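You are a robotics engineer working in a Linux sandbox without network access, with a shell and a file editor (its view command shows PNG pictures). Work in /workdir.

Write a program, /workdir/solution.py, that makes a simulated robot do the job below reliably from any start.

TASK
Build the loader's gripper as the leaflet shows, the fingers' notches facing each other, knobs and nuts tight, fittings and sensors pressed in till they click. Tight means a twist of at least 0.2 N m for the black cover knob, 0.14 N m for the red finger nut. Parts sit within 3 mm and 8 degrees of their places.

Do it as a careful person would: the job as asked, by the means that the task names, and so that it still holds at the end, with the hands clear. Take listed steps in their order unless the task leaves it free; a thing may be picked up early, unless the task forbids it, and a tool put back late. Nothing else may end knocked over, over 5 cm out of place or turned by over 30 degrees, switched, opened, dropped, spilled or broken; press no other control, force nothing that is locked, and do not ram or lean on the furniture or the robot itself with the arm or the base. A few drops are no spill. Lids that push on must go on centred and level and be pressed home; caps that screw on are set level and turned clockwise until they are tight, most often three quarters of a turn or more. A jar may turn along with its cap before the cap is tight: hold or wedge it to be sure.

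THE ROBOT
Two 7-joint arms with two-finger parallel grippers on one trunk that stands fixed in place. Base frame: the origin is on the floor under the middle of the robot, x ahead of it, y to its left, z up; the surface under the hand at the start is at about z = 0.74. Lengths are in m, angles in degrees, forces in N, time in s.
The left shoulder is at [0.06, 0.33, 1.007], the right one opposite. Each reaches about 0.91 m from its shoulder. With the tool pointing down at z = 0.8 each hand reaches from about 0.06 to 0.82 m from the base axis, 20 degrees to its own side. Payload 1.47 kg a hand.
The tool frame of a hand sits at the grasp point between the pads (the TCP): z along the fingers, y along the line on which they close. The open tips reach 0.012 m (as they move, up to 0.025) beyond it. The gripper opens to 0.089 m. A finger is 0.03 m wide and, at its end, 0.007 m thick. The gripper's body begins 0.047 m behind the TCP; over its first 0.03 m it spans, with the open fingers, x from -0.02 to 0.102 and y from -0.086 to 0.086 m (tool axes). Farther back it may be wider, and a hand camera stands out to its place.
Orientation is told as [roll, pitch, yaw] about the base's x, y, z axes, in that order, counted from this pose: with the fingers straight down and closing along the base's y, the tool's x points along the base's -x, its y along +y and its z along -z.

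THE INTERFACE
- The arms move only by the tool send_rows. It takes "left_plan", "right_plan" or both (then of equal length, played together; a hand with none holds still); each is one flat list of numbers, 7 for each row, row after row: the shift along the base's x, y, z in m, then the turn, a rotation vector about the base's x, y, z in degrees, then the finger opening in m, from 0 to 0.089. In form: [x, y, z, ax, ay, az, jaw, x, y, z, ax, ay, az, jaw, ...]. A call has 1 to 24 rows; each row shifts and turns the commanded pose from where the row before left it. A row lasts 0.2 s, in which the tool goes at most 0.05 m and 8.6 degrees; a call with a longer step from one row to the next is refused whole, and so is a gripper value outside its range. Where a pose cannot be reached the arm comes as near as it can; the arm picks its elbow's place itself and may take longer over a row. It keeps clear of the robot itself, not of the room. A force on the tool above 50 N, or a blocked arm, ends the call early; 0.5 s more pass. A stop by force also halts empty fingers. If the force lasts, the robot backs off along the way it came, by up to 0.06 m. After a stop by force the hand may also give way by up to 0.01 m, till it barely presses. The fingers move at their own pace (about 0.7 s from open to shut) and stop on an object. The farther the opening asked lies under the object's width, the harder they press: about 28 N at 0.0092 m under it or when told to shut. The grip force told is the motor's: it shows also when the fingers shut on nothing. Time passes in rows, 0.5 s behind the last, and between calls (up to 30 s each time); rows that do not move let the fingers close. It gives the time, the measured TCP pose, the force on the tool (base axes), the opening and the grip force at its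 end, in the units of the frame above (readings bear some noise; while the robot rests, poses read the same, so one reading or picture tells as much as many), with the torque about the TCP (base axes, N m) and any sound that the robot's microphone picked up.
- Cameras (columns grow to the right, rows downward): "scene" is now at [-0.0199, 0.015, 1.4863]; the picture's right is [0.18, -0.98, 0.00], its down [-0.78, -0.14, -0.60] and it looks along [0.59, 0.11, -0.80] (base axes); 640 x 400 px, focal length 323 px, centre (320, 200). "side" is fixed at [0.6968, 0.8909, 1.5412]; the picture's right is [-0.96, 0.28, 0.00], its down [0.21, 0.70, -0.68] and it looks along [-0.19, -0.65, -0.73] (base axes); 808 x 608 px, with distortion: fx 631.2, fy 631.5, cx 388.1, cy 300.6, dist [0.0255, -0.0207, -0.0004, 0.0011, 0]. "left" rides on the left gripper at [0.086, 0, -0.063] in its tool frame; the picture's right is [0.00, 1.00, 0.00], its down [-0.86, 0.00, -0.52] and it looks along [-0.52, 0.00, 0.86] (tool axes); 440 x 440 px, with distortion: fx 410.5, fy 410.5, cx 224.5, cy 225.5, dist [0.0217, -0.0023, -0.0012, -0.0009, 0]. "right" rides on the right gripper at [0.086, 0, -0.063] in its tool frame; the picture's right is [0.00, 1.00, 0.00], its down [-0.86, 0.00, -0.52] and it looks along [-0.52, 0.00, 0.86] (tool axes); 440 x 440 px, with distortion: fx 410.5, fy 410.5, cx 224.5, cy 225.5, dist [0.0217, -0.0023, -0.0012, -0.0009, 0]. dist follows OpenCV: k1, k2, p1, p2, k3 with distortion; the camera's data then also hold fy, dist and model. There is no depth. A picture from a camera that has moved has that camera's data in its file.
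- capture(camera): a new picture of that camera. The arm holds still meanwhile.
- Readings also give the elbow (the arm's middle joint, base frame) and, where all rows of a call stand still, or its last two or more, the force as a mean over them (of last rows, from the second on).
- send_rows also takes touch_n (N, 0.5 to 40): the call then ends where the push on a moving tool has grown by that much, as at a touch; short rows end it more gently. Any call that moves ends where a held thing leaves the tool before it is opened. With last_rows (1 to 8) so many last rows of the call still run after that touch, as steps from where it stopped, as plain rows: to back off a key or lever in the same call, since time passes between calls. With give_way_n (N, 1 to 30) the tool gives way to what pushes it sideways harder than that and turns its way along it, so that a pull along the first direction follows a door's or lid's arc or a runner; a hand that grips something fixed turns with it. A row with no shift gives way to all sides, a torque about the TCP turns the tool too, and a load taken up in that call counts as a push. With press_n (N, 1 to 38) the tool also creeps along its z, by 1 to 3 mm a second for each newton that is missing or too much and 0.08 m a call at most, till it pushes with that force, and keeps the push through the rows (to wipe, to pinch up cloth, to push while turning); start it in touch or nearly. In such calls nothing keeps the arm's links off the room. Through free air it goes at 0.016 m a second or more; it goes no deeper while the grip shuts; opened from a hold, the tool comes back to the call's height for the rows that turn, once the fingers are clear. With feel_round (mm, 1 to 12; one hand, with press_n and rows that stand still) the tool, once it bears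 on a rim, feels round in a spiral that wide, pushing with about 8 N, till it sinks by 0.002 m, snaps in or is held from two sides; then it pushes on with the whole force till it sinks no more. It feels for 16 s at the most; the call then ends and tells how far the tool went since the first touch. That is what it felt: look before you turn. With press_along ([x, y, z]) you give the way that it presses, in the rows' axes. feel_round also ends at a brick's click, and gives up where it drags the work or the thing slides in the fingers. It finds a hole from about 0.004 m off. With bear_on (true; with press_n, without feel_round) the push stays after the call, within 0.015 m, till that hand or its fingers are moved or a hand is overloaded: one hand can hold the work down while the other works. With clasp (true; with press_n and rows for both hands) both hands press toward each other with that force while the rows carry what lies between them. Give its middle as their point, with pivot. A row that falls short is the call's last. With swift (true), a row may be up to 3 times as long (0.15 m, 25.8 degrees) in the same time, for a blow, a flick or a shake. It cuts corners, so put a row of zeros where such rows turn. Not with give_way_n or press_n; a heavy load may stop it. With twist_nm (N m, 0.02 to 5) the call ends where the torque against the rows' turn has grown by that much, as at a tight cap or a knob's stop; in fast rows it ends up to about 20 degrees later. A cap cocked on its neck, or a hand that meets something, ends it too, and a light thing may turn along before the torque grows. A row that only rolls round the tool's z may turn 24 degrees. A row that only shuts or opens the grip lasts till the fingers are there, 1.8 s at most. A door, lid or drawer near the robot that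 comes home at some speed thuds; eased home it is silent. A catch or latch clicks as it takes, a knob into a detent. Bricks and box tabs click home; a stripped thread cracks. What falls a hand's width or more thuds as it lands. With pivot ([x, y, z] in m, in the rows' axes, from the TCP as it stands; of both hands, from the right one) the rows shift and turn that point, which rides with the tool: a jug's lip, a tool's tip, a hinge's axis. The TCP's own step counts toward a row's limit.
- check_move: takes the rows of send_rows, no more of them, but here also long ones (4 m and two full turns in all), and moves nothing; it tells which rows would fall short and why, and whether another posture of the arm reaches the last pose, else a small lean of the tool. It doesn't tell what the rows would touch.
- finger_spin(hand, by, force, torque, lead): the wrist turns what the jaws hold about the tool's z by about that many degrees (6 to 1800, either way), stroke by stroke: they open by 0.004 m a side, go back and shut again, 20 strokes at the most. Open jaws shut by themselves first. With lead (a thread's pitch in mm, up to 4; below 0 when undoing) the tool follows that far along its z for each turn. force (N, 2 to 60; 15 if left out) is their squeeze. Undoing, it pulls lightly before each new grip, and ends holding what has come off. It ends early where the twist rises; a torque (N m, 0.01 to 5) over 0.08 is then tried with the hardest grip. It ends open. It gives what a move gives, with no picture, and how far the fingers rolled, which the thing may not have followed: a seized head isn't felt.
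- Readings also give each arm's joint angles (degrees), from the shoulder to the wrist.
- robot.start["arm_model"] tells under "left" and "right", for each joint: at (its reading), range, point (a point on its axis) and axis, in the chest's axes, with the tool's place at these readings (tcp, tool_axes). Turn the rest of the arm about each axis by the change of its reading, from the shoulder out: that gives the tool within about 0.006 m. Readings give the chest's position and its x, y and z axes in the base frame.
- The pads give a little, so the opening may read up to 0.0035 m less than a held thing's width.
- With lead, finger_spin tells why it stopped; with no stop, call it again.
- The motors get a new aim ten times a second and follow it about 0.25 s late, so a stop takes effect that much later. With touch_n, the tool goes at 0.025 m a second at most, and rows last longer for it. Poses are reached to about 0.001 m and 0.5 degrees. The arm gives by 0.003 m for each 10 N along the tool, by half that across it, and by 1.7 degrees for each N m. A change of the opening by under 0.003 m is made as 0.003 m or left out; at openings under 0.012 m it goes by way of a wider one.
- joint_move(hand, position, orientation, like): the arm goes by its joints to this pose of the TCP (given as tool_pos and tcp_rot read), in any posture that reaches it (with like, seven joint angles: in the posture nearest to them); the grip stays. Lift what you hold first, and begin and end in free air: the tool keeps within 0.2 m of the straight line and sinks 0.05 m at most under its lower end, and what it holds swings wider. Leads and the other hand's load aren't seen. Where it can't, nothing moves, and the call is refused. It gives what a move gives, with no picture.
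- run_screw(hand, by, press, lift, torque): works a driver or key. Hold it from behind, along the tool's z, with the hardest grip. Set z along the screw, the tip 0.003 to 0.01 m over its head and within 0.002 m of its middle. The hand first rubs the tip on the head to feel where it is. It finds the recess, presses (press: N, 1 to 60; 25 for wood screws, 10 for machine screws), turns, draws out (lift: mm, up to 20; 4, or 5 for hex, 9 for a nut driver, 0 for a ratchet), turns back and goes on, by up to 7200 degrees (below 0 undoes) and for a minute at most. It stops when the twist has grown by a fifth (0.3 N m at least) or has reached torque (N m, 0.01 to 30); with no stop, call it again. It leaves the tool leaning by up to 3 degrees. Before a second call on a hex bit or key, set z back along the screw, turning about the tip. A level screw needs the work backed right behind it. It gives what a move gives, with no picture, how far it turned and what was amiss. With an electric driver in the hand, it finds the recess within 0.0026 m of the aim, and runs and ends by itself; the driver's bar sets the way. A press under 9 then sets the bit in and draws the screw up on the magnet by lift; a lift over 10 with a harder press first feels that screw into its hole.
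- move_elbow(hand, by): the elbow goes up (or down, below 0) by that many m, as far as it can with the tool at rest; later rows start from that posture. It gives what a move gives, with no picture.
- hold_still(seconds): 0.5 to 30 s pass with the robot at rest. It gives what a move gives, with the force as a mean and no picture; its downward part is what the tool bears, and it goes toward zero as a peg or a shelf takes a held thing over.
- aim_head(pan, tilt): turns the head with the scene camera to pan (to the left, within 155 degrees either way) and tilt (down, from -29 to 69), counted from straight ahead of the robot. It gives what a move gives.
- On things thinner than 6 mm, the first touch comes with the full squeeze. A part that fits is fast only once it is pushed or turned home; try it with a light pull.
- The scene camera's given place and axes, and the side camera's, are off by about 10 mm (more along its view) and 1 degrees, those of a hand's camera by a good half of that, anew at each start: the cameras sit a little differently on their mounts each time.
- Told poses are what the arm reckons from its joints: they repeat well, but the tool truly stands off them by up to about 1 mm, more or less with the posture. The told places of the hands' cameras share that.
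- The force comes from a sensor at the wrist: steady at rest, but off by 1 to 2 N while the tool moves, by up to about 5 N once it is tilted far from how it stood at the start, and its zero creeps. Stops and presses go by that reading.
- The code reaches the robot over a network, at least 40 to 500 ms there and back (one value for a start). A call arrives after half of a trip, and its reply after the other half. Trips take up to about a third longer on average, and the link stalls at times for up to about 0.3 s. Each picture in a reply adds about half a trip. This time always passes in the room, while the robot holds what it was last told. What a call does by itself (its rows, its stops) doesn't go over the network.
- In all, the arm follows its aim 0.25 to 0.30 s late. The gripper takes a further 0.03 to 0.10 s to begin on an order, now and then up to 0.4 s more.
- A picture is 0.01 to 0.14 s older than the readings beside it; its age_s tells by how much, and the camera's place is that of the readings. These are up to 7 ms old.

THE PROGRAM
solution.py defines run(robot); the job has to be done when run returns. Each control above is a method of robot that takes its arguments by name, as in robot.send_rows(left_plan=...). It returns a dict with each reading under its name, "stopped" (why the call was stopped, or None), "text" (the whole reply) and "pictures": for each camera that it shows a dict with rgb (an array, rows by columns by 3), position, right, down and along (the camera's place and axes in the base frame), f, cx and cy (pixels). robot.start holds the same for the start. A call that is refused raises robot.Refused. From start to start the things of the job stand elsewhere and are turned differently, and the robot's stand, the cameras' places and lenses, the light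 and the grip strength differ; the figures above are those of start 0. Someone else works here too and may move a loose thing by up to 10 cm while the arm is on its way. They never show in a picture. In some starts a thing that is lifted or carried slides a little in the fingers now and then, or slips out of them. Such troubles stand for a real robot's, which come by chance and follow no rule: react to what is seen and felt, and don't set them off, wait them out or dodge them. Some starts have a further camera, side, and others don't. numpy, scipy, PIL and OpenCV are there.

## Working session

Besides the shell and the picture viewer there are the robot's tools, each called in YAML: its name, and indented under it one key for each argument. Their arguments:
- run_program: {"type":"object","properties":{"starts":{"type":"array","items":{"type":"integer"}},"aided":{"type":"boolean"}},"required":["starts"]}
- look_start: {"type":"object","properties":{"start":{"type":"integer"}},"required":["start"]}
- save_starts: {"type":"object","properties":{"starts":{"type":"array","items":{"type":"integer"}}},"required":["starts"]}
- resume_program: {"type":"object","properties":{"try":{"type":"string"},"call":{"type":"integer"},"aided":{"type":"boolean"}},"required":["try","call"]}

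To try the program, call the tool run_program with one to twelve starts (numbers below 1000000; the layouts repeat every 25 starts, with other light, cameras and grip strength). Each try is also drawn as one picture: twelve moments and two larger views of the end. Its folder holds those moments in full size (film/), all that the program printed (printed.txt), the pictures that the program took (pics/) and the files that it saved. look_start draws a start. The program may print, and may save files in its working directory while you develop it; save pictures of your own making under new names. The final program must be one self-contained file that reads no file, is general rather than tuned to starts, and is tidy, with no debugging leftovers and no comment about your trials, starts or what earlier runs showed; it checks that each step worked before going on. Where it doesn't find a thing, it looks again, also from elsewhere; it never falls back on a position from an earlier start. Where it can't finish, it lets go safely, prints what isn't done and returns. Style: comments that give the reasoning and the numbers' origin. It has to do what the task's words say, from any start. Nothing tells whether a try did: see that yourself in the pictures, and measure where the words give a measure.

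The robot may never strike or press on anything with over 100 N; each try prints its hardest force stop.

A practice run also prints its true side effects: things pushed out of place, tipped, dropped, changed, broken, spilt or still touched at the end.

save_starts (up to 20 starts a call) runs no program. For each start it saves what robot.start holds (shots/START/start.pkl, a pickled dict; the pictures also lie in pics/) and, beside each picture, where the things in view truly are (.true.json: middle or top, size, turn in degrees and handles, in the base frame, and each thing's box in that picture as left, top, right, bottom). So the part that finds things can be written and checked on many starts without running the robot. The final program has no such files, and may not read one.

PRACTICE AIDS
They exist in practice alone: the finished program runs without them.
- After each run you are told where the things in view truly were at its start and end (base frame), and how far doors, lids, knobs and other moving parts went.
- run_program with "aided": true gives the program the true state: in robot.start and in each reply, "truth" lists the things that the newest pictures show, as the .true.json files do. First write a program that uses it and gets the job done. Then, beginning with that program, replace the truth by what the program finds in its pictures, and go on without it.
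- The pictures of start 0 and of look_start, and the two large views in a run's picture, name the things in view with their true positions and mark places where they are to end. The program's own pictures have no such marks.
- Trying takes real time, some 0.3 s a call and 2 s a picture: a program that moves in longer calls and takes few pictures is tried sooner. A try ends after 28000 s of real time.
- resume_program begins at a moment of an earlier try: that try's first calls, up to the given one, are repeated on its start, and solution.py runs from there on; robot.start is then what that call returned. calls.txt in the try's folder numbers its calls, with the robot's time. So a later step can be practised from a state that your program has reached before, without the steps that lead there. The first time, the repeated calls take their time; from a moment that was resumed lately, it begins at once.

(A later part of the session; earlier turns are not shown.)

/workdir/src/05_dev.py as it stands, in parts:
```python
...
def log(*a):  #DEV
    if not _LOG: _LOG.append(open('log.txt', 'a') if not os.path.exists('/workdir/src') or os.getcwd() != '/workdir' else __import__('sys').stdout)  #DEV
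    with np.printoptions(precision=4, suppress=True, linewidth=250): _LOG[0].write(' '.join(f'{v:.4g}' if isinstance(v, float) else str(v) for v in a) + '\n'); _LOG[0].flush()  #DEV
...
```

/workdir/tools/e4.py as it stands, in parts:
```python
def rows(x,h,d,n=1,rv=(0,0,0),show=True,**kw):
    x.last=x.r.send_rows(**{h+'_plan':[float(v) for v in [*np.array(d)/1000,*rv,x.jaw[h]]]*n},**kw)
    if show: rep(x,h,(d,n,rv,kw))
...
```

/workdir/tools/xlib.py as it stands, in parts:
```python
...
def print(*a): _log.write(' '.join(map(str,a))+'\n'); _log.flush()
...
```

```bash
cd /workdir && cat src/70_plan.py
```

```text
# --------------------------------------------------------------------------
# The leaflet's steps, and planning how to get a part from the mat to its place
# --------------------------------------------------------------------------

class Step:
    """One part to mount: its place `at` (x, y, z in mm, yaw) on its parent, the body by default.

    mouth: how far over its place the part meets what guides it (mm).
    top: how far over its place the highest thing under it reaches.
    drop: how far over its place the fingers may let go of it.
    lean: how far the hand may lean while it holds the part there.
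    twist: the twist (N m) that the task calls tight, for what is screwed on.
    """

    def __init__(self, name, kind, at, mouth, top=0.0, drop=0.0, lean=31, parent=None, twist=None, clicks=False):
        self.name, self.kind, self.parent, self.lean = name, kind, parent, lean
        self.local = flat_pose(*np.array(at[:3]) * MM, at[3])
        self.mouth, self.top, self.drop = mouth * MM, max(top, mouth) * MM, drop * MM
        self.twist, self.clicks = twist, clicks
        self.alike = np.eye(4)  # which of the poses that count as its place the part takes
        self.thing = None  # set once the part is in its place
        self.done = False

    def place(self, scene):
        return (self.parent.thing if self.parent else scene.body).pose @ self.local

    def seat(self, scene):
        return self.place(scene) @ self.alike

    def accepts(self, scene, T, higher=0.0):
        """Whether a part at pose T sits in the place, or up to so much higher; if so, notes which way round."""
        place, middle = self.place(scene), self.kind.middle
        alike = min(self.kind.alike, key=lambda alike: apart(place @ alike, T)[1])
        seat = place @ alike
        shift = apply(T, middle) - apply(seat, middle)
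        # The task allows 3 mm and 8 degrees. Round parts have a pose that counts every 15 degrees.
        near = np.linalg.norm(shift[:2]) < 2.5 * MM and shift[2] < 2.5 * MM + higher
        if near and T[:3, 2] @ seat[:3, 2] > np.cos(np.radians(6)) and apart(seat, T)[1] < 10:
            self.alike = alike
            return True
        return False


def leaflet_steps():
    """The posts stand in the middle of the cover's slots, 53 mm out; the left rack's bar runs in front."""
    sides = (("left", 1), ("right", -1))
    racks = [Step(f"{name} rack", RACK, (0, 53 * side, 36.2, 90 * side), 12, top=28) for name, side in sides]
    steps = [Step("pinion", PINION, (0, 0, 36.2, 0), 22), *racks,
             Step("cover", COVER, (0, 0, 48, 90), 16, top=43, drop=3.5)]
    steps += [Step(f"{name} knob", KNOB, (0, 98 * side, 54, 0), 9.2, lean=3, twist=0.2) for name, side in sides]
    for kind, height, options in ((RISER, 19.5, {}), (FINGER, 31.5, {}), (NUT, 45.5, {"lean": 3, "twist": 0.14})):
        mouth = 55 - height if kind is NUT else 44.5 - height  # the stud's top, or the post's
        steps += [Step(f"{name} {kind.name}", kind, (0, 0, height, 0), mouth, top=55 - height, parent=rack, **options)
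                  for (name, _), rack in zip(sides, racks)]
    for kind, out in ((FITTING, 26), (SENSOR, 80)):
        steps += [Step(f"{name} {kind.name}", kind, (-50, out * side, 18, 0), 12, drop=5.5, lean=42, clicks=True)
                  for name, side in sides]
    return steps


class Grasp:
    """The tool's pose in the part's frame as it takes the part (`taking`) and then holds it (`local`).

    They differ where the fingers close askew and so turn the part square to themselves.
    """

    def __init__(self, taking, local, width, opening, cost=0.0):
        self.taking, self.local, self.width, self.opening, self.cost = taking, local, width, opening, cost


class Plan:
    """An arm takes a thing with a grasp and brings it to `goal`: its place (`final`), or else a stop on the way."""

    def __init__(self, cost=np.inf, arm=None, grasp=None, goal=None):
        self.cost, self.arm, self.grasp, self.goal = cost, arm, grasp, goal
        self.final = False

    def __bool__(self):
        return self.arm is not None

    @property
    def shoves(self):
        """Whether the fingers stay shut and push the thing along."""
        return self.grasp.opening == 0


PITCHES = (0, 10, -10, 20, -20, 30, -30, 40, 50, 60)  # past 60 the gripper's body meets the table, past -30 its camera
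RELEASE = 6 * MM  # how much the fingers open to let go
HEADROOM = 0.05  # the hand comes and goes by a pose about this much higher


def pad_pose(grip, middle, axes, aside, depth):
    """The tool pose that has a grip's middle between the pads, `aside` of their middle and `depth` from their tips."""
    return pose(middle - axes @ (aside, 0, tip_reach(grip.width) - depth), axes)


def grasps_of(scene, kind, T, heights, skews=(0,)):
    """The grasps for which there is room around a part that lies in its usual rest at pose T."""
    grip, grasps = kind.grip, []
    middle = apply(T, grip.middle)
    floor = max(scene.level + 1.5 * MM, middle[2] - grip.depth)  # of the pads' lowest corner
    for skew in skews:
        tools, depths = [], []
        for (x, y, z), flip, pitch in itertools.product(grip.lines @ T[:3, :3].T, (0, 180), PITCHES):
            if abs(z) < 0.2:
                lean = np.radians(abs(pitch))
                aside = min(10, 0.225 * abs(pitch)) * MM  # a leaning pad takes the part near its low corner
                depth = min(grip.depth, (middle[2] - floor - (15.5 * MM - aside) * np.sin(lean)) / np.cos(lean))
                axes = tool_axes(np.degrees(np.arctan2(-x, y)) + flip + skew, pitch)
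                tools.append(pad_pose(grip, middle, axes, -np.sign(pitch) * aside, depth))
                depths.append(depth)
        tools, depths = np.array(tools), np.array(depths)
        squared = flat_pose(*middle, skew) @ pose(-middle) @ T
        span = round(grip.width + 0.031 * np.sin(np.radians(abs(skew))), 4)
        # Where it is cramped, the fingers open less or stay higher.
        choices = [(min(span + spare, WIDE_OPEN), rise) for rise in (0, 3 * MM, 6 * MM) for spare in (12 * MM, 6 * MM)]
        costs = np.full((len(choices), len(tools)), np.inf)
        for row, (opening, rise) in enumerate(choices):
            todo = (costs.min(0) > 0.7 * row) & ((rise == 0) | (depths - rise >= grip.least))
            costs[row, todo] = 0.7 * row + heights.crowding(raised(tools[todo], rise), grip.width, opening)
        for tool, row, cost in zip(tools, costs.argmin(0), costs.min(0)):
            opening, rise = choices[row]
            if np.isfinite(cost):
                tool = raised(tool, rise)
                cost += scene.ill_fame(tool) + tilt_of(tool) / 15 + abs(skew) / 10
                grasps.append(Grasp(inverse(T) @ tool, inverse(squared) @ tool, grip.width, opening, cost))
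    return grasps


def best_move(arms, kind, T, grasps, goals, heights, lean, drop=0.0, onward=0.0):
    """The cheapest Plan from pose T to one of the goals, each of which has an `onward` cost."""
    best = Plan()
    if not grasps:
        return best
    takings = T @ np.array([grasp.taking for grasp in grasps])
    ends = np.array(goals)[None] @ np.array([grasp.local for grasp in grasps])[:, None]
    upright = tilt_of(ends) <= lean
    if not upright.any():
        return best
    # With round parts many pairs of grasp and goal end in the same tool pose.
    _, first, again = np.unique(np.round(ends[upright].reshape(-1, 16) + 1e-5, 3), axis=0,
                                return_index=True, return_inverse=True)
    distinct = ends[upright][first]
    room = 0.5 * heights.crowding(raised(distinct, drop), kind.grip.width, kind.grip.width + RELEASE)
    for arm in arms:
        put = room + tilt_of(distinct) / 10
        # More to spare here, as the hand has to make up for a part that slides in the fingers.
        put[np.isfinite(put)] += arm.kinematics.strain(distinct[np.isfinite(put)], HEADROOM, spare=12)
        costs = np.full(upright.shape, np.inf)
        costs[upright] = put[again.ravel()]
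        useful = np.isfinite(costs).any(1)
        costs[useful] += arm.kinematics.strain(takings[useful], HEADROOM)[:, None]
        costs += np.array([grasp.cost for grasp in grasps])[:, None] + onward
        i, j = np.unravel_index(costs.argmin(), costs.shape)
        if costs[i, j] < best.cost:
            best = Plan(costs[i, j], arm, grasps[i], goals[j])
    return best


HANDY = np.array([0.45, 0.0])  # around here both hands reach in any yaw
AWKWARD = 14  # a cost; turning a plug upright costs 7 at the least, and a grasp that has failed 8 more


def free_spot(scene, heights, kind):
    spots = HANDY + np.array(list(itertools.product(np.arange(-0.09, 0.13, 0.01), np.arange(-0.25, 0.25, 0.01))))
    room = np.minimum(heights.room(scene.level)[cells_of(spots)], kind.radius + 0.055)
    return spots[np.argmax(room - 0.1 * np.linalg.norm(spots - HANDY, axis=1))]


def plan_for(scene, arms, thing, step):
    """Straight to the place if one arm can do that; else to a spot from which one can."""
    kind, heights = thing.kind, scene.heights(without=thing)
    places = [step.place(scene) @ alike for alike in kind.alike]

    def direct(T):
        return best_move(arms, kind, T, grasps_of(scene, kind, T, heights), places, heights, step.lean, step.drop)

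    straight = direct(thing.pose)
    straight.final = bool(straight)
    if straight.cost < AWKWARD:
        return straight
    spot, rest = free_spot(scene, heights, kind), kind.rests[-1]
    period = rest.period or 30
    stops, onward = [], []
    for yaw in np.arange(0, period, 30):
        T = kind.lying(rest, *spot, scene.level, yaw)
        if heights.gaps(heights.loose, [T], kind.skin[::7])[0] > -MM:
            cost = direct(T).cost
            cost = cost if cost < AWKWARD else np.inf
            for spin in np.arange(0, 360, period):
                stops.append(kind.lying(rest, *spot, scene.level, yaw + spin))
                # Where the part lies now is known to be no use, whatever a few millimetres seem to change.
                onward.append(np.inf if np.less(apart(stops[-1], thing.pose), (0.025, 20)).all() else cost)
    for skews in ((0,), (-15, 15, -30, 30)) if stops else ():
        grasps = grasps_of(scene, kind, thing.pose, heights, skews)
        plan = best_move(arms, kind, thing.pose, grasps, stops, heights, 62, 3 * MM, np.array(onward))
        if plan:
            return plan
    return straight or plan_shove(scene, arms, thing) or plan_righting(scene, arms, thing)


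def tumbled_grasps(scene, thing, grip, heights):
    """The grasps for which there is room around a part that lies any way up."""
    T, tools, costs = thing.pose, [], []
    for line in np.r_[grip.lines, -grip.lines]:
        x, y, z = T[:3, :3] @ line
        roll = np.degrees(np.arcsin(np.clip(z, -1, 1)))
        square_on = turn((0, 0, np.degrees(np.arctan2(-x, y)))) @ turn((roll, 0, 0))
        for pitch in PITCHES if abs(roll) < 42 else ():
            axes = square_on @ tool_axes(0, pitch)
            for along, aside, depth in itertools.product((0,) if line[2] else (0, -3, 2), (0, -5, 5, -10, 10), (5, 2)):  # mm
                tools.append(pad_pose(grip, apply(T, grip.middle + along * MM * UP), axes, aside * MM, depth * MM))
                costs.append(abs(roll) / 10 + abs(pitch) / 30 + abs(along) / 4 + abs(aside) / 10 + (5 - depth) / 2)
    tools, costs, grasps = np.reshape(tools, (-1, 4, 4)), np.array(costs), []
    for opening, dearer in ((grip.width + 12 * MM, 0), (grip.width + 6 * MM, 1)):
        crowding = heights.crowding(tools, grip.width, opening)
        hand = np.concatenate(hand_points(opening, opening))[::2]
        fits = np.isfinite(crowding)
        for rise in (0, 0.007, 0.015, 0.03):  # nor may the hand meet the part itself on its way down
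            fits[fits] = ~thing.kind.shape.contains(apply_each(inverse(T) @ raised(tools[fits], rise), hand)).any(1)
        grasps += [Grasp(inverse(T) @ tool, inverse(T) @ tool, grip.width, opening, cost + dearer + scene.ill_fame(tool))
                   for tool, cost in zip(tools[fits], (costs + crowding)[fits])]
        tools, costs = tools[~fits], costs[~fits]
    return grasps


def plan_righting(scene, arms, thing):
    """Lays a tumbled part on the open mat, turned toward its usual rest as far as the hand can pitch."""
    heights = scene.heights(without=thing)
    plans = [righting_by(scene, arms, thing, grip, heights) for grip in (thing.kind.grip, *thing.kind.spare_grips)]
    return min(plans, key=lambda plan: plan.cost + 3 * (plan is not plans[0]))


def righting_by(scene, arms, thing, grip, heights):
    kind, grasps = thing.kind, tumbled_grasps(scene, thing, grip, heights)
    if not grasps:
        return Plan()
    holds = np.array([grasp.local for grasp in grasps])
    fingers, rest = hand_points(grip.width, grip.width + RELEASE)
    costs, lows = np.zeros((2, len(PITCHES), len(grasps)))
    for row, pitch in enumerate(PITCHES):
        up = tool_axes(0, pitch)[2]
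        ups = holds[:, :3, :3] @ up  # in the part's frame
        part_low = (kind.skin[::9] @ ups.T).min(0) - (holds[:, :3, 3] * ups).sum(1)
        lows[row] = np.minimum(part_low, min((fingers @ up).min() - 1 * MM, (rest @ up).min() - 5 * MM))
        # Tipped by under 25 degrees a part settles by itself; else it had best lie square, on its side.
        tipped = kind.tipped_by(ups)
        costs[row] = tipped / 12 + (tipped > 25) * (6 + np.abs(wrap(tipped, 90)) / 10) + (part_low - lows[row]) / (2 * MM)
    totals = costs.min(0) + [grasp.cost for grasp in grasps]
    totals = np.array([totals + arm.kinematics.strain(thing.pose @ holds, HEADROOM) for arm in arms])
    spot = free_spot(scene, heights, kind)
    for index in np.argsort(totals, axis=None)[:min(np.isfinite(totals).sum(), 30)]:
        arm, i = arms[index // len(grasps)], index % len(grasps)
        row, middle = costs[:, i].argmin(), apply(inverse(holds[i]), kind.middle)
        ends = np.array([pose((*(spot - (axes @ middle)[:2]), scene.level - lows[row, i]), axes)
                         for axes in (tool_axes(yaw, PITCHES[row]) for yaw in range(0, 360, 20))])
        goals = ends @ inverse(holds[i])
        put = arm.kinematics.strain(ends, HEADROOM) + heights.crowding(ends, grip.width, grip.width + RELEASE)
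        put[heights.gaps(heights.loose, goals, kind.skin[::7]) < -2 * MM] = np.inf
        if np.isfinite(put.min()):
            return Plan(totals.flat[index], arm, grasps[i], goals[put.argmin()])
    return Plan()


def shoving_poses(thing, way):
    """Tool poses with the shut fingers 4 mm behind a part, to push it that way; and their costs."""
    skin, across = apply(thing.pose, thing.kind.skin), np.cross(UP, way)
    foot, top = skin[:, 2].min(), skin[:, 2].max()
    # A low push slides a part. A high one topples it, which suits one that stands on edge.
    levels = [foot + 2 * MM, foot + 0.55 * (top - foot), top - 4 * MM]
    tools, costs = [], []
    for yaw, pitch, (rank, level) in itertools.product((0, 90, 180, 270), (0, 20, 40), enumerate(levels)):
        axes = tool_axes(np.degrees(np.arctan2(way[1], way[0])) + yaw, pitch)
        fingers = hand_points(0.0, 0.0)[0] @ axes.T
        lift = level - fingers[:, 2].min()
        tips = fingers[fingers[:, 2] + lift < level + 4 * MM]
        met = skin[skin[:, 2] > level]
        behind = (met @ way).min() - 4 * MM - (fingers[fingers[:, 2] + lift < top] @ way).max()
        for aside in (0, -8 * MM, 8 * MM):
            tools.append(pose(behind * way + ((met.mean(0) - tips.mean(0)) @ across + aside) * across + lift * UP, axes))
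            costs.append(abs(rank - thing.tumbled) + pitch / 20 + abs(aside) / (8 * MM) + (yaw % 180 == 0) / 2)
    return np.array(tools), np.array(costs)


def plan_shove(scene, arms, thing):
    """Pushes a part that no grasp reaches toward open mat."""
    kind, heights = thing.kind, scene.heights(without=thing)
    room, half = heights.room(scene.level), np.ptp(kind.skin, axis=0) / 2
    # The part may graze what it lies against, so only its core has to pass.
    core = apply(thing.pose, kind.middle + (kind.skin[::5] - kind.middle) * (1 - 2.5 * MM / half)) + MM * UP
    pushes = []
    for way in np.c_[polar(1.0, yaw_of(scene.body.pose) + np.arange(0, 360, 15)), np.zeros(24)]:
        shifts = np.outer(np.arange(0.01, 0.105, 0.01), way)
        free = np.minimum.accumulate(heights.gaps(heights.exact, [pose(shift) for shift in shifts], core)) > 0
        for shift in shifts[free][3::2]:
            end = thing.middle + shift
            worth = min(room[cells_of(end)], 0.08) - 0.3 * max(0.25, np.linalg.norm(end[:2] - HANDY))
            pushes.append((0.15 * np.linalg.norm(shift) - worth, way, shift))
    for _, way, shift in sorted(pushes, key=lambda push: push[0]):
        tools, costs = shoving_poses(thing, way)
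        costs += [scene.ill_fame(tool) for tool in tools]
        for share in np.linspace(0, 1, int(np.linalg.norm(shift) / 0.012) + 1):
            left = np.isfinite(costs)
            costs[left] += 0.1 * heights.crowding(pose(share * shift) @ tools[left], 0.0, 0.0)
        tools, costs = tools[np.isfinite(costs)], costs[np.isfinite(costs)]
        costs = np.array([costs + arm.kinematics.strain(tools, HEADROOM) + arm.kinematics.strain(pose(shift) @ tools, HEADROOM)
                          for arm in arms])
        if np.isfinite(costs).any():
            which, i = np.unravel_index(costs.argmin(), costs.shape)
            taking = inverse(thing.pose) @ tools[i]
            return Plan(costs.min(), arms[which], Grasp(taking, taking, 0.0, 0.0), shifted(thing.pose, shift))
    return Plan()
```

```bash
cd /workdir && cat src/25_parts.py; cat tools/brief.sh tools/rows.sh
```

```text
# --------------------------------------------------------------------------
# The kit. Sizes (mm) were measured in close-ups of the hand cameras; as edges
# are bevelled, they are the sizes at which the edges show.
# --------------------------------------------------------------------------

def toothed(count, root, tip, root_half, tip_half):
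    """Outline of a gear or star; a tooth's half-widths are shares of the pitch."""
    angles = np.add.outer(np.arange(count), [-root_half, -tip_half, tip_half, root_half]) * 360 / count
    return polar(np.tile([root, tip, tip, root], count), angles.ravel())


def spins(step):
    return [pose(axes=turn((0, 0, angle))) for angle in np.arange(0, 360, step)]


def with_flips(turns, thickness):
    """Adds the same turns for a flat part lying on its other face."""
    return turns + [T @ pose((0, 0, thickness * MM), turn((180, 0, 0))) for T in turns]


class Rest:
    """A way to lie on a level surface: how the part is tipped, and after what yaw it looks the same."""

    def __init__(self, tip=(0, 0, 0), period=360, lift=0.0):
        self.axes, self.period, self.lift = turn(tip), period, lift * MM


class Grip:
    """Where the pads go: the middle of the gripped faces, the bearings of the closing line in the part's
    xy plane (None for its z), the width, and how far the tips reach past the middle, at best and at least."""

    def __init__(self, middle, bearings, width, depth=5, least=0):
        self.middle, self.width = np.array(middle) * MM, width * MM
        self.lines = UP[None] if bearings is None else np.c_[polar(1.0, np.array(bearings, float)), np.zeros(len(bearings))]
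        self.depth, self.least = depth * MM, least * MM


class Kind:
    """`alike` lists the poses, relative to a place, that all count as sitting in that place.
    The part is mounted with `grip`; its `spare_grips` only serve to free it from a tight spot."""

    def __init__(self, name, shape, rests, grip=None, alike=(np.eye(4),), spare_grips=()):
        self.name, self.shape, self.rests, self.alike = name, shape, rests, alike
        self.grip, self.spare_grips = grip, spare_grips
        low, high = shape.bounds()
        self.middle, self.radius = (low + high) / 2, np.linalg.norm(high - low) / 2
        self.grain = float(np.clip(self.radius / 55, 0.7 * MM, 2 * MM))
        self.skin, self.colours = shape.skin(self.grain)
        self.main_colour = COLOURS[np.bincount(self.colours).argmax()]
        self.tumbled_shape = shape.with_all_edges()

    def lying(self, rest, x, y, level, yaw):
        """The pose of the part at rest on that level, its middle over (x, y)."""
        middle = rest.axes @ self.middle
        foot = (self.skin @ rest.axes[2]).min() - 0.1 * MM
        return flat_pose(x, y, level + rest.lift, yaw) @ pose((-middle[0], -middle[1], -foot), rest.axes)

    def tipped_by(self, ups):
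        """For directions in the part's frame that point up: by how much it is tipped from its usual rest."""
        usual = np.array([alike[:3, :3] @ self.rests[0].axes[2] for alike in self.alike])
        return np.degrees(np.arccos(np.clip(ups @ usual.T, -1, 1).max(-1)))

    def settled(self, T, level):
        """The pose in its usual rest on that level that is nearest to T."""
        rest = self.rests[-1]
        axes = max(((T @ alike)[:3, :3] @ rest.axes.T for alike in self.alike), key=lambda axes: axes[2, 2])
        return self.lying(rest, *apply(T, self.middle)[:2], level, yaw_of(axes))


def body_shape():
    """Origin on the table under the pin; the manifold lies toward -x."""
    shape = Shape(2.5).paint("grey").prism(rect(-71.6, 41.6, -134.6, 134.6), 0, 7.6)
    for x, y in itertools.product((-62, 32), (-125, 125)):
        shape.cylinder(5.1, 7, 9.7, at=(x, y))
    shape.prism(rect(-66.85, -29, -99.9, 99.9), 7, 30, "").prism(rect(-29.8, 29.8, -114.7, 114.7), 7, 47.7)
    shape.line((-66.85, -99.9, 30), (-66.85, 99.9, 30))
    shape.prism(rect(-23.66, 23.66, -70.14, 70.14), 36.2, 47.71, "tb", hole=True)
    shape.step = 1.0
    for side in (-1, 1):
        shape.line((-66.85, side * 99.9, 30), (-30, side * 99.9, 30))
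        shape.cylinder(5.07, 18, 30.01, hole=True, at=(-50, side * 26))
        shape.cylinder(6.3, 18, 30.01, hole=True, at=(-50, side * 80))
        shape.cylinder(3.92, 47, 62, "s", at=(0, side * 98)).cylinder(2.96, 62, 63.2, at=(0, side * 98))
    return shape.cylinder(4.05, 36, 57, "s").cylinder(3.03, 57, 58.2)


def rack_shape():
    """Origin under the post; the toothed bar runs toward -x."""
    corners = np.array([(13.6, -22.67), (13.6, 22.67), (-87.7, 22.67), (-87.7, 12.35), (-13.6, 12.35), (-13.6, -22.67)])
    shape = Shape(1.2).prism(corners, 0, 11.3, "")
    for i, z in itertools.product((0, 1, 2, 4, 5), (0, 11.3)):  # the toothed side gives no straight edge
        shape.line((*corners[i], z), (*corners[(i + 1) % 6], z))
    shape.prism(rect(-10.66, 10.66, -11.1, 11.1), 11, 19.5).prism(square(13.52), 19, 44.5, "ts")
    return shape.cylinder(2.97, 44, 54, "s").cylinder(2.0, 54, 55)


def cover_shape():
    shape = Shape(2.0).prism(rect(-112.8, 112.8, -29.1, 29.1), 0, 6).cylinder(9, -1, 6.01, hole=True)
    for side in (-1, 1):
        shape.prism(rect(side * 37.6, side * 68.3, -11.75, 11.75), -1, 6.01, hole=True)
        shape.cylinder(4.4, -1, 6.01, hole=True, at=(side * 98, 0))
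    return shape


def plug_shape(colour, radius):
    """The 12 mm plug of a sensor or fitting, with its chamfered end at the origin."""
    return Shape(0.8).paint(colour).cylinder(radius - 0.9, 0, 1.3, "b").cylinder(radius, 1.2, 12.3, "s")


ON_SIDE, UPSIDE_DOWN = (0, 90, 0), (180, 0, 0)
ALL_ROUND = range(0, 180, 15)
FINGER_OUTLINE = np.array([(13.7, 19.76), (-38.6, 19.76), (-38.6, 19), (-19.75, 0),
                           (-38.6, -19), (-38.6, -19.76), (13.7, -19.76)])

BODY = Kind("body", body_shape(), [Rest()])
HOLDER = Kind("wooden holder", Shape(2.5).paint("wood").prism(rect(-95, 95, -19, 19), 0, 18), [Rest(period=180)])
TRESTLE = Kind(
    "trestle",
    Shape(2.0).paint("wood").prism(rect(-84, -72, -24, 24), 0, 14).prism(rect(72, 84, -24, 24), 0, 14)
    .prism(rect(-72, 72, -8, 8), 0, 4),
    [Rest(period=180)])
PINION = Kind(
    "pinion",
    Shape(0.8).paint("brass").prism(toothed(14, 9, 11.6, 0.36, 0.13), 0, 11.2, "")
    .cylinder(8.44, 11, 27.7, "ts").cylinder(4.4, -1, 27.71, hole=True),
    [Rest(period=0)], Grip((0, 0, 21), ALL_ROUND, 17, 7, 0), spins(15), [Grip((0, 0, 14), None, 27.7)])
RACK = Kind(
    "rack", rack_shape(), [Rest()], Grip((0, 0, 34), (0, 90), 14, 11, 2),
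    spare_grips=[Grip((0, 0, 5.6), (90,), 45.3), Grip((0, -6, 5.6), (0,), 27.2),  # its foot, and its bar
                 Grip((-35, 17, 5.6), (90,), 11.5), Grip((-35, 17, 5.6), None, 11.3)])
COVER = Kind(
    "cover", cover_shape(), [Rest(period=180, lift=14), Rest(period=180)],  # on its trestle, or flat
    Grip((0, 0, 3), (90,), 58.5, 5, 0), with_flips(spins(180), 6),
    [Grip((x, 0, 3), (90,), 58.5) for x in (-40, 40)] + [Grip((0, y, 3), None, 6) for y in (-20, 20)])
KNOB = Kind(
    "knob",
    Shape(0.8).paint("dark").cylinder(10, 0, 5, "").prism(toothed(8, 12.1, 15, 0.38, 0.125), 4.5, 15.6)
    .cylinder(4.22, -1, 15.61, hole=True),
    [Rest(period=45)], Grip((0, 0, 10), np.arange(22.5, 180, 45), 28.5, 5.5, -1), spins(15), [Grip((0, 0, 7.8), None, 15.6)])
RISER = Kind(
    "riser", Shape(0.8).paint("blue").prism(square(25.8), 0, 11.9, "tbs").prism(square(15.45), -1, 11.91, hole=True),
    [Rest(period=90)], Grip((0, 0, 6), (0, 90), 26, 4, -2.5), with_flips(spins(90), 11.9), [Grip((0, 0, 6), None, 12)])
FINGER = Kind(
    "notched finger", Shape(1.0).prism(FINGER_OUTLINE, 0, 14, "tb").prism(square(15.07), -1, 14.01, hole=True),
    [Rest()], Grip((-6, 0, 7), (90,), 40, 4.5, -2), with_flips(spins(360), 14),
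    [Grip((-6, y, 7), None, 14) for y in (-12, 12)] + [Grip((-12.5, 0, 7), (0,), 52.3)])
NUT = Kind(
    "nut",
    Shape(0.8).paint("red").cylinder(9.2, 0, 4.5, "").cylinder(11.75, 4, 15.8, "ts").cylinder(3.6, -1, 15.81, hole=True),
    [Rest(period=0)], Grip((0, 0, 10), ALL_ROUND, 24, 5.5, -1), spins(15), [Grip((0, 0, 7.9), None, 15.8)])
SENSOR = Kind(
    "sensor",
    plug_shape("grey", 5.97).cylinder(5.53, 35, 42.3, "ts").paint("orange").cylinder(8.49, 12.15, 36, "tbs"),
    [Rest(ON_SIDE)], Grip((0, 0, 28), ALL_ROUND, 17, 7, 3), spins(10), [Grip((0, 0, 21.2), None, 42.3)])
FITTING = Kind(
    "fitting",
    plug_shape("brass", 4.72).prism(polar(9.4, np.arange(30, 360, 60)), 12.2, 24.75, "tbs")
    .paint("blue").cylinder(6.8, 24.7, 30.85, "ts"),
    [Rest(ON_SIDE)], Grip((0, 0, 22), ALL_ROUND, 18.8, 6.5, 3), spins(10), [Grip((0, 0, 15.4), None, 30.9)])
WOODEN_KINDS = (HOLDER, TRESTLE)
LOOSE_KINDS = (PINION, RACK, COVER, KNOB, RISER, FINGER, NUT, SENSOR, FITTING)
#!/bin/bash
# brief.sh rundir [from-step-pattern]
awk -v p="${2:-STEP}" '$0~"^STEP" && $0~p {on=1} on' $1/log.txt | grep -v -e '^      seen' -e ' pic ' -e '^    #' | sed -E 's/([0-9]\.[0-9]{2})[0-9]+/\1/g; s/ +/ /g'
#!/bin/bash
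# rows.sh rundir from to
awk -v a=$2 -v b=$3 '/^    #/{n=substr($1,2)+0; if(n>=a&&n<=b&&$2!="pic")print}' $1/log.txt | sed -E "s/ +/ /g; s/stopped in row ([0-9]+) \((left|right) hand\):/STOP \1/; s/the force on the tool changed by as much.*/touch/; s/ \[[-0-9 ]+ ([-0-9]+)\]( |$)/ j7=\1 /; s/\[ /[/g" | cut -c1-${4:-190}
```

```bash
cd /workdir && bash tools/brief.sh runs/025_start82 "left knob" | awk '/STEP 6/{exit} {print}' | cut -c1-170 | head -120
```

```text
STEP 4 left knob at #225 call 224 real 422
 plan left 0.05 0 [0.61 0.04 0.79 ] 0.04
 pregrasp knob 0.77 [-0.05 0.04 0. ] 0.07
 load knob 0.73 [-0.14 -0.78 -0.11] [-0.01 -0.07 0.03]
 camera left [0.17 0.06 0.02] [ 0.06 -0.04 -0.00] [ 0.01 -0.26 -0.28]
 free knob 0.28 0.68 [ 3.30 0.09 -0.02] [-0.01 -0.73 0.02] SLID
 load knob 0.68 [ 3.30 0.09 -0.02] [-0.01 -0.73 0.02]
 error [-0.20 0.14 0.12] [-0.01 0.01 0.00] (np.float64(0.80), 226)
 free knob 0.46 0.69 [ 0.39 0.01 -0.35] [-0.01 0.28 0.02] SLID
 load knob 0.69 [ 0.39 0.01 -0.35] [-0.01 0.28 0.02]
 free knob 0.47 0.68 [ 0.75 0.04 -0.64] [-0.01 0.44 0.02] SLID
 load knob 0.68 [ 0.75 0.04 -0.64] [-0.01 0.44 0.02]
 error [0.01 0.08 0.10] [-0.02 0.02 -0.01] (np.float64(0.84), 235)
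 free knob 0.49 0.68 [-0.05 0.01 0.02] [-0.01 0.07 0.02] SLID
 load knob 0.68 [-0.05 0.01 0.02] [-0.01 0.07 0.02]
 free knob 0.50 0.66 [ 0.32 0.04 -0.26] [-0.01 0.08 0.02] SLID
 load knob 0.66 [ 0.32 0.04 -0.26] [-0.01 0.08 0.02]
 error [-0.28 0.10 0.21] [-0.02 0.02 -0.00] (np.float64(0.82), 233)
 free knob 0.47 0.68 [-0.30 -0.05 0.25] [-0.01 -0.09 0.02] SLID
 load knob 0.68 [-0.30 -0.05 0.25] [-0.01 -0.09 0.02]
 free knob 0.48 0.68 [ 0.29 0.01 -0.27] [-0.01 0.18 0.02] SLID
 load knob 0.68 [ 0.29 0.01 -0.27] [-0.01 0.18 0.02]
 error [-0.23 0.06 0.15] [-0.01 0.02 -0.01] (np.float64(0.84), 237)
 free knob 0.49 0.68 [-0.05 0.00 0.04] [-0.01 -0.09 0.02] SLID
 load knob 0.68 [-0.05 0.00 0.04] [-0.01 -0.09 0.02]
 free knob 0.49 0.68 [ 0.11 0.01 -0.09] [-0.01 0.02 0.02] SLID
 load knob 0.68 [ 0.11 0.01 -0.09] [-0.01 0.02 0.02]
 error [-0.05 0.14 0.03] [-0.02 0.02 -0.00 ] (np.float64(0.81), 225)
 free knob 0.48 0.69 [-0.04 -0.01 0.02] [-0.01 -0.00 0.02 ] SLID
 load knob 0.69 [-0.04 -0.01 0.02] [-0.01 -0.00 0.02 ]
 free knob 0.48 0.68 [ 0.22 0.01 -0.17] [-0.01 0.15 0.02] SLID
 load knob 0.68 [ 0.22 0.01 -0.17] [-0.01 0.15 0.02]
 error [-0.31 0.20 0.14] [-0.01 0.03 -0.00] (np.float64(0.83), 226)
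 free knob 0.48 0.67 [ 0.10 0.03 -0.10] [-0.01 0.03 0.02] SLID
 load knob 0.67 [ 0.10 0.03 -0.10] [-0.01 0.03 0.02]
TROUBLE the left knob does not go in 
 error [-0. 0. 0.] [ 0. 0. -0.] (np.float64(0.0), 0)
 error [-0. 0. 0.] [ 0. 0. -0.] (np.float64(0.0), 0)
 error [-0. 0. 0.] [ 0. 0. -0.] (np.float64(0.0), 0)
 HUNT knob 0.02 merit 0.68 [584.69 354.87 748.12] from [588.60 355.21 751.67] tipped 1.17 [289, 291, 293] [0.61 0.74 0.76]
 plan left 0.04 0 [0.61 0.04 0.79 ] 0.04
 pregrasp knob 0.75 [-0.13 -0.14 0. ] 0.08
 load knob 0.75 [-0.27 -0.41 -0.13] [-0.00 -0.07 0.09]
 free knob 0.77 0.78 [ 2.20 0.05 -1.28 ] [ 0.00 -1.36 -0.00] 
 load knob 0.77 [0.02 0.02 0.00] [-0.00 -0.01 0.00]
 error [-0.39 0.11 0.11] [-0.01 0.02 -0.00] (np.float64(0.77), 250)
 free knob 0.78 0.79 [ 2.12 0.03 -1.26 ] [ 0.00 -1.41 -0.00] 
 load knob 0.78 [ 0.00 0.00 -0.02] [-0.00 -0.01 0.00]
 left 4 [-0.36 -0.26 -0. ] 7.51 [ 0.4 0.5 -0.2]
 twists [-0.01 0.11 0.24 0.3 0.33] 0 height 0.65 8
 camera left [0.19 0.06 0.04] [ 0.06 -0.05 0.00] [-0.01 -0.27 -0.28]
 error [-0.26 -0.17 -0.06] [-0.00 -0.04 0.00] (np.float64(0.87), 268)
 sits left knob 0.72 [ 0.07 0.02 -0.4 ] [ -0.89 -1.55 -15.07 ]
STEP 5 right knob at #364 call 363 real 607
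 plan right 0.49 0 [ 0.62 -0.14 0.79 ] 0.04
 pregrasp knob 0.78 [ 0.68 -0.57 0. ] 0.27
 load knob 0.78 [-0.01 -0.49 -0.01] [-0.00 -0.02 0.01]
 free knob 0.18 0.64 [ 1.16 -0.08 2.13] [-0.01 1.17 0.05] SLID
 load knob 0.64 [ 1.16 -0.08 2.13] [-0.01 1.17 0.05]
 error [-0.25 -0.86 0.13 ] [ 0.00 -0.01 0.05] (np.float64(0.77), 195)
 free knob 0.66 0.67 [ 0.37 0.08 -0.30] [-0.00 0.27 0.07] 
 load knob 0.66 [0.04 0.04 0.03] [-0.00 -0.00 0.01]
 left 4 [ 0.60 -0.25 -0. ] 8.95 [0.4 0.4 0.4]
 left 10 [ 0.60 -0.25 -0. ] 8.95 [0.3 0.7 0.6]
 left 12 [ 0.60 -0.25 -0. ] 8.95 [0.4 1. 0.2]
 free knob 0.32 0.65 [1.29 0.06 0.48] [-0.01 2.10 0.06] SLID
 load knob 0.65 [1.29 0.06 0.48] [-0.01 2.10 0.06]
 error [-0.16 -0.47 -0.01] [ 0.01 -0.01 0.04] (np.float64(0.75), 212)
 free knob 0.66 0.66 [ 0.74 0.02 -0.75] [-0.01 0.54 0.07] 
 load knob 0.66 [ 0.03 -0.01 0.01] [-0.00 -0.00 0.01 ]
 left 4 [ 0.49 -0.11 -0. ] 9.93 [ 0.6 0.3 -0.2]
 left 10 [ 0.49 -0.11 -0. ] 9.93 [0.4 0.4 0.8]
 left 12 [ 0.47 0.02 -0. ] 9.93 [0.7 0.4 1. ]
 free knob 0.28 0.61 [1.95 0.08 0.35] [-0.00 2.91 0.06] SLID
 load knob 0.61 [1.95 0.08 0.35] [-0.00 2.91 0.06]
 error [-0.78 -0.74 -1.11] [0.02 0.03 0.04] (np.float64(0.74), 203)
 free knob 0.62 0.63 [ 0.59 -0.05 -0.65 ] [-0.00 0.75 0.06] 
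 load knob 0.62 [ 0.00 -0.06 0.00] [-0.00 0.00 0.01]
 left 4 [-1.73 -0.39 -0. ] 12.95 [0.3 0.1 0.6]
 left 10 [-1.09 -0.23 -0. ] 12.75 [-0.2 -0.2 0.8]
 left 12 [-1.24 -0.61 -0. ] 12.65 [-0.1 -0.1 0.8]
 free knob 0.62 0.62 [ 0.16 0.02 -0.27 ] [-0.00 0.53 0.06] 
 load knob 0.62 [-0.02 0.00 -0.01] [-0.00 0.00 0.01]
 error [-0.33 -0.75 -0.05] [0.00 0.00 0.03] (np.float64(0.76), 211)
 free knob 0.62 0.63 [ 0.28 0.05 -0.35] [-0.00 0.47 0.07] 
 load knob 0.62 [-0.00 0.02 0.00] [-0.00 0.00 0.01]
 left 4 [-0.78 0.03 -0. ] 10.19 [ 0.3 0.5 -0.5]
 left 10 [-0.72 0.11 -0. ] 10.19 [-0.1 0.7 0.3]
 left 12 [-0.88 0.23 -0. ] 10.19 [-0.4 1. 0.3]
 free knob 0.39 0.60 [0.47 0.01 0.75 ] [-0.01 2.55 0.06] SLID
 load knob 0.60 [0.47 0.01 0.75 ] [-0.01 2.55 0.06]
 error [-1.08 -0.41 -1.28] [0.02 0.02 0.05] (np.float64(0.68), 197)
 free knob 0.63 0.64 [-0.33 -0.05 0.39] [-0.00 -0.06 0.06] 
 load knob 0.63 [ 0.05 -0.02 0.05] [-0.00 -0.00 0.01]
 left 4 [-2.00 0.03 -0. ] 12.76 [ 0.3 -0.1 0.2]
 left 10 [-1.78 -0.00 -0. ] 12.76 [-0.3 -0.5 0.7]
 left 12 [-1.58 0.09 -0. ] 12.76 [-0.1 -0.4 0.8]
 free knob 0.62 0.62 [ 0.07 0.03 -0.26] [-0.00 0.30 0.06 ] 
 load knob 0.62 [-0.03 0.02 -0.02 ] [-0.00 -0.00 0.01]
 error [-0.03 -0.58 -0.10] [ 0.01 -0.00 0.03] (np.float64(0.74), 198)
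 free knob 0.63 0.63 [-0.42 -0.04 0.31] [-0.00 -0.13 0.06] 
 load knob 0.63 [-0.01 -0.02 -0.01 ] [-0.00 -0.00 0.01]
 left 4 [-1.38 -0.60 -0. ] 11.4 [ 0.4 -0.3 0.1]
 left 10 [-0.96 -0.04 -0. ] 11.4 [-0.1 -0.3 0.3]
 left 12 [-1.06 -0.34 -0. ] 11.4 [-0.1 -0.3 0.6]
TROUBLE the right knob does not go in 
TROUBLE a pose is out of reach 
 error [-0.63 0.15 0.01] [ 0.02 -0.01 0.02] (np.float64(0.86), 413)
 error [-0.68 0.34 -0.23] [-0.00 -0.03 0.00] (np.float64(0.76), 298)
 error [-0.50 0.45 -0.54] [-0.01 -0.02 -0.01] (np.float64(0.80), 266)
 HUNT knob 0.02 merit 0.75 [ 621.11 -152.27 809.26 ] from [ 621.24 -149.10 812.91] tipped 11.01 [456, 459, 465] [0.80 0.77 0.78]
 relocate right 0.46 2.73 10 [ 0.62 -0.15 0.80] [0.41 0.04 0.74] 0.67
 pregrasp knob 0.74 [ 0.13 -1.02 0. ] -0.05
 error [-0. -0. 0.] [ 0. 0. -0.] (np.float64(0.0), 0)
 error [-0. -0. 0.] [ 0. 0. -0.] (np.float64(0.0), 0)
 error [-0. -0. 0.] [ 0. 0. -0.] (np.float64(0.0), 0)
 HUNT knob 0.02 merit 0.69 [410.06 40.93 748.00] from [410.09 39.70 747.39] tipped 1.45 [506, 510, 512] [0.65 0.74 0.76 ]
 camera right [ 6.50 -0.12 4.09 ] [ 0.09 -0.01 -0.01] [ 0.11 -0.39 -0.36]
 plan right 0.06 0 [ 0.62 -0.14 0.79 ] 0.04
 pregrasp knob 0.81 [ 0.32 -0.49 0. ] -0.15
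```

```bash
cd /workdir && cat > tools/slid_stats.py <<'EOF'
import glob,re,sys
for d in sorted(sum((glob.glob(f'/workdir/runs/{p}_start*') for p in sys.argv[1:]),[])):
    step=None; rows=[]
    def flush():
        if any('SLID' in r for r in rows):
            out=[]
            for r in rows:
                if 'SLID' in r and not any(o.startswith('S') for o in out):
                    m=re.findall(r'\[([^\]]*)\]',r); a=[float(v) for v in m[0].split()]; b=[float(v) for v in m[1].split()]
                    out.append(f"S({a[0]:.1f},{a[2]:.1f},{b[1]:.0f}d)")
                elif 'SLID' in r: out.append('s')
                elif r.startswith('    left '): out.append(f"{r.split()[1]}:{float(r.split(']')[1].split()[0]):.1f}")
                elif r.startswith('TROUBLE'): out.append('T:'+r[8:40].strip())
                elif r.startswith('  plan'): out.append('|')
            print(d[-12:],step,' '.join(out)[:230])
    try: f=open(d+'/log.txt')
    except: continue
    for l in f:
        if l.startswith('STEP'): flush(); step=' '.join(l.split(' at ')[0].split()[2:]); rows=[]
        else: rows.append(l)
    flush()
EOF
python3 tools/slid_stats.py 021 025
```

```text
/021_start81 left rack | S(0.3,0.5,-3d) 4:10.8 10:-0.3
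/021_start81 right rack | S(-0.7,4.1,-2d) 4:-0.8
/021_start81 cover | S(-0.1,3.7,0d) 4:1.2
/021_start81 right knob | S(1.9,1.3,1d) 4:10.0 10:9.3 12:9.3 s 4:8.6 10:8.5 12:8.5 s 4:10.7 10:10.7 12:10.9 4:9.5 10:9.5 12:9.5 4:9.3 10:9.1 12:8.9 s 4:9.0 10:8.1
/021_start82 right rack | S(0.5,2.2,-4d) 4:0.8
/021_start98 cover | S(-0.1,2.8,0d) 4:-0.2
/021_start98 right nut | S(5.0,-2.4,5d) 4:14.0 10:13.9 12:14.0 4:14.0 10:13.8 12:13.8 4:13.7 10:13.7 12:13.7 4:13.5 10:13.3 12:13.3 4:13.7 10:13.6 12:13.7 4:13.8 10:13.6 12:13.6 T:the right nut does not go in | 4:6.2 T:there is no room to look from T:th
025_start100 left knob | 4:8.5 10:8.4 12:8.4 S(1.2,0.5,1d) 4:9.0 10:8.9 12:8.9 s s s 4:10.8 10:10.8 12:10.8 T:the knob slipped out of the fing
025_start100 right riser | S(0.4,-0.6,0d) s s s s s s s s s s s T:the right riser does not go in | 4:22.9 10:-0.2
025_start104 right rack | S(0.3,3.0,-3d) 4:-0.4
025_start108 right notched finger | S(0.5,2.0,-3d) 4:-0.0
/025_start82 left rack | S(-0.6,4.0,5d) 4:0.5
/025_start82 left knob | S(3.3,-0.0,-1d) s s s s s s s s s s s T:the left knob does not go in | 4:7.5
/025_start82 right knob | S(1.2,2.1,1d) 4:9.0 10:9.0 12:9.0 s 4:9.9 10:9.9 12:9.9 s 4:12.9 10:12.8 12:12.7 4:10.2 10:10.2 12:10.2 s 4:12.8 10:12.8 12:12.8 4:11.4 10:11.4 12:11.4 T:the right knob does not go in T:a pose is out of reach | 4:7.7
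/025_start99 right riser | 4:22.9 10:23.2 12:22.5 S(-0.1,-2.5,1d) 4:-0.3
/025_start99 right notched finger | S(0.4,1.9,-2d) 4:0.2
/025_start99 right nut | S(0.2,3.1,0d) 4:8.4
/025_start99 right sensor | S(0.5,-1.2,7d) 4:11.9 10:11.8 12:11.7 4:12.3 10:12.2 12:12.5 s 4:2.7
```

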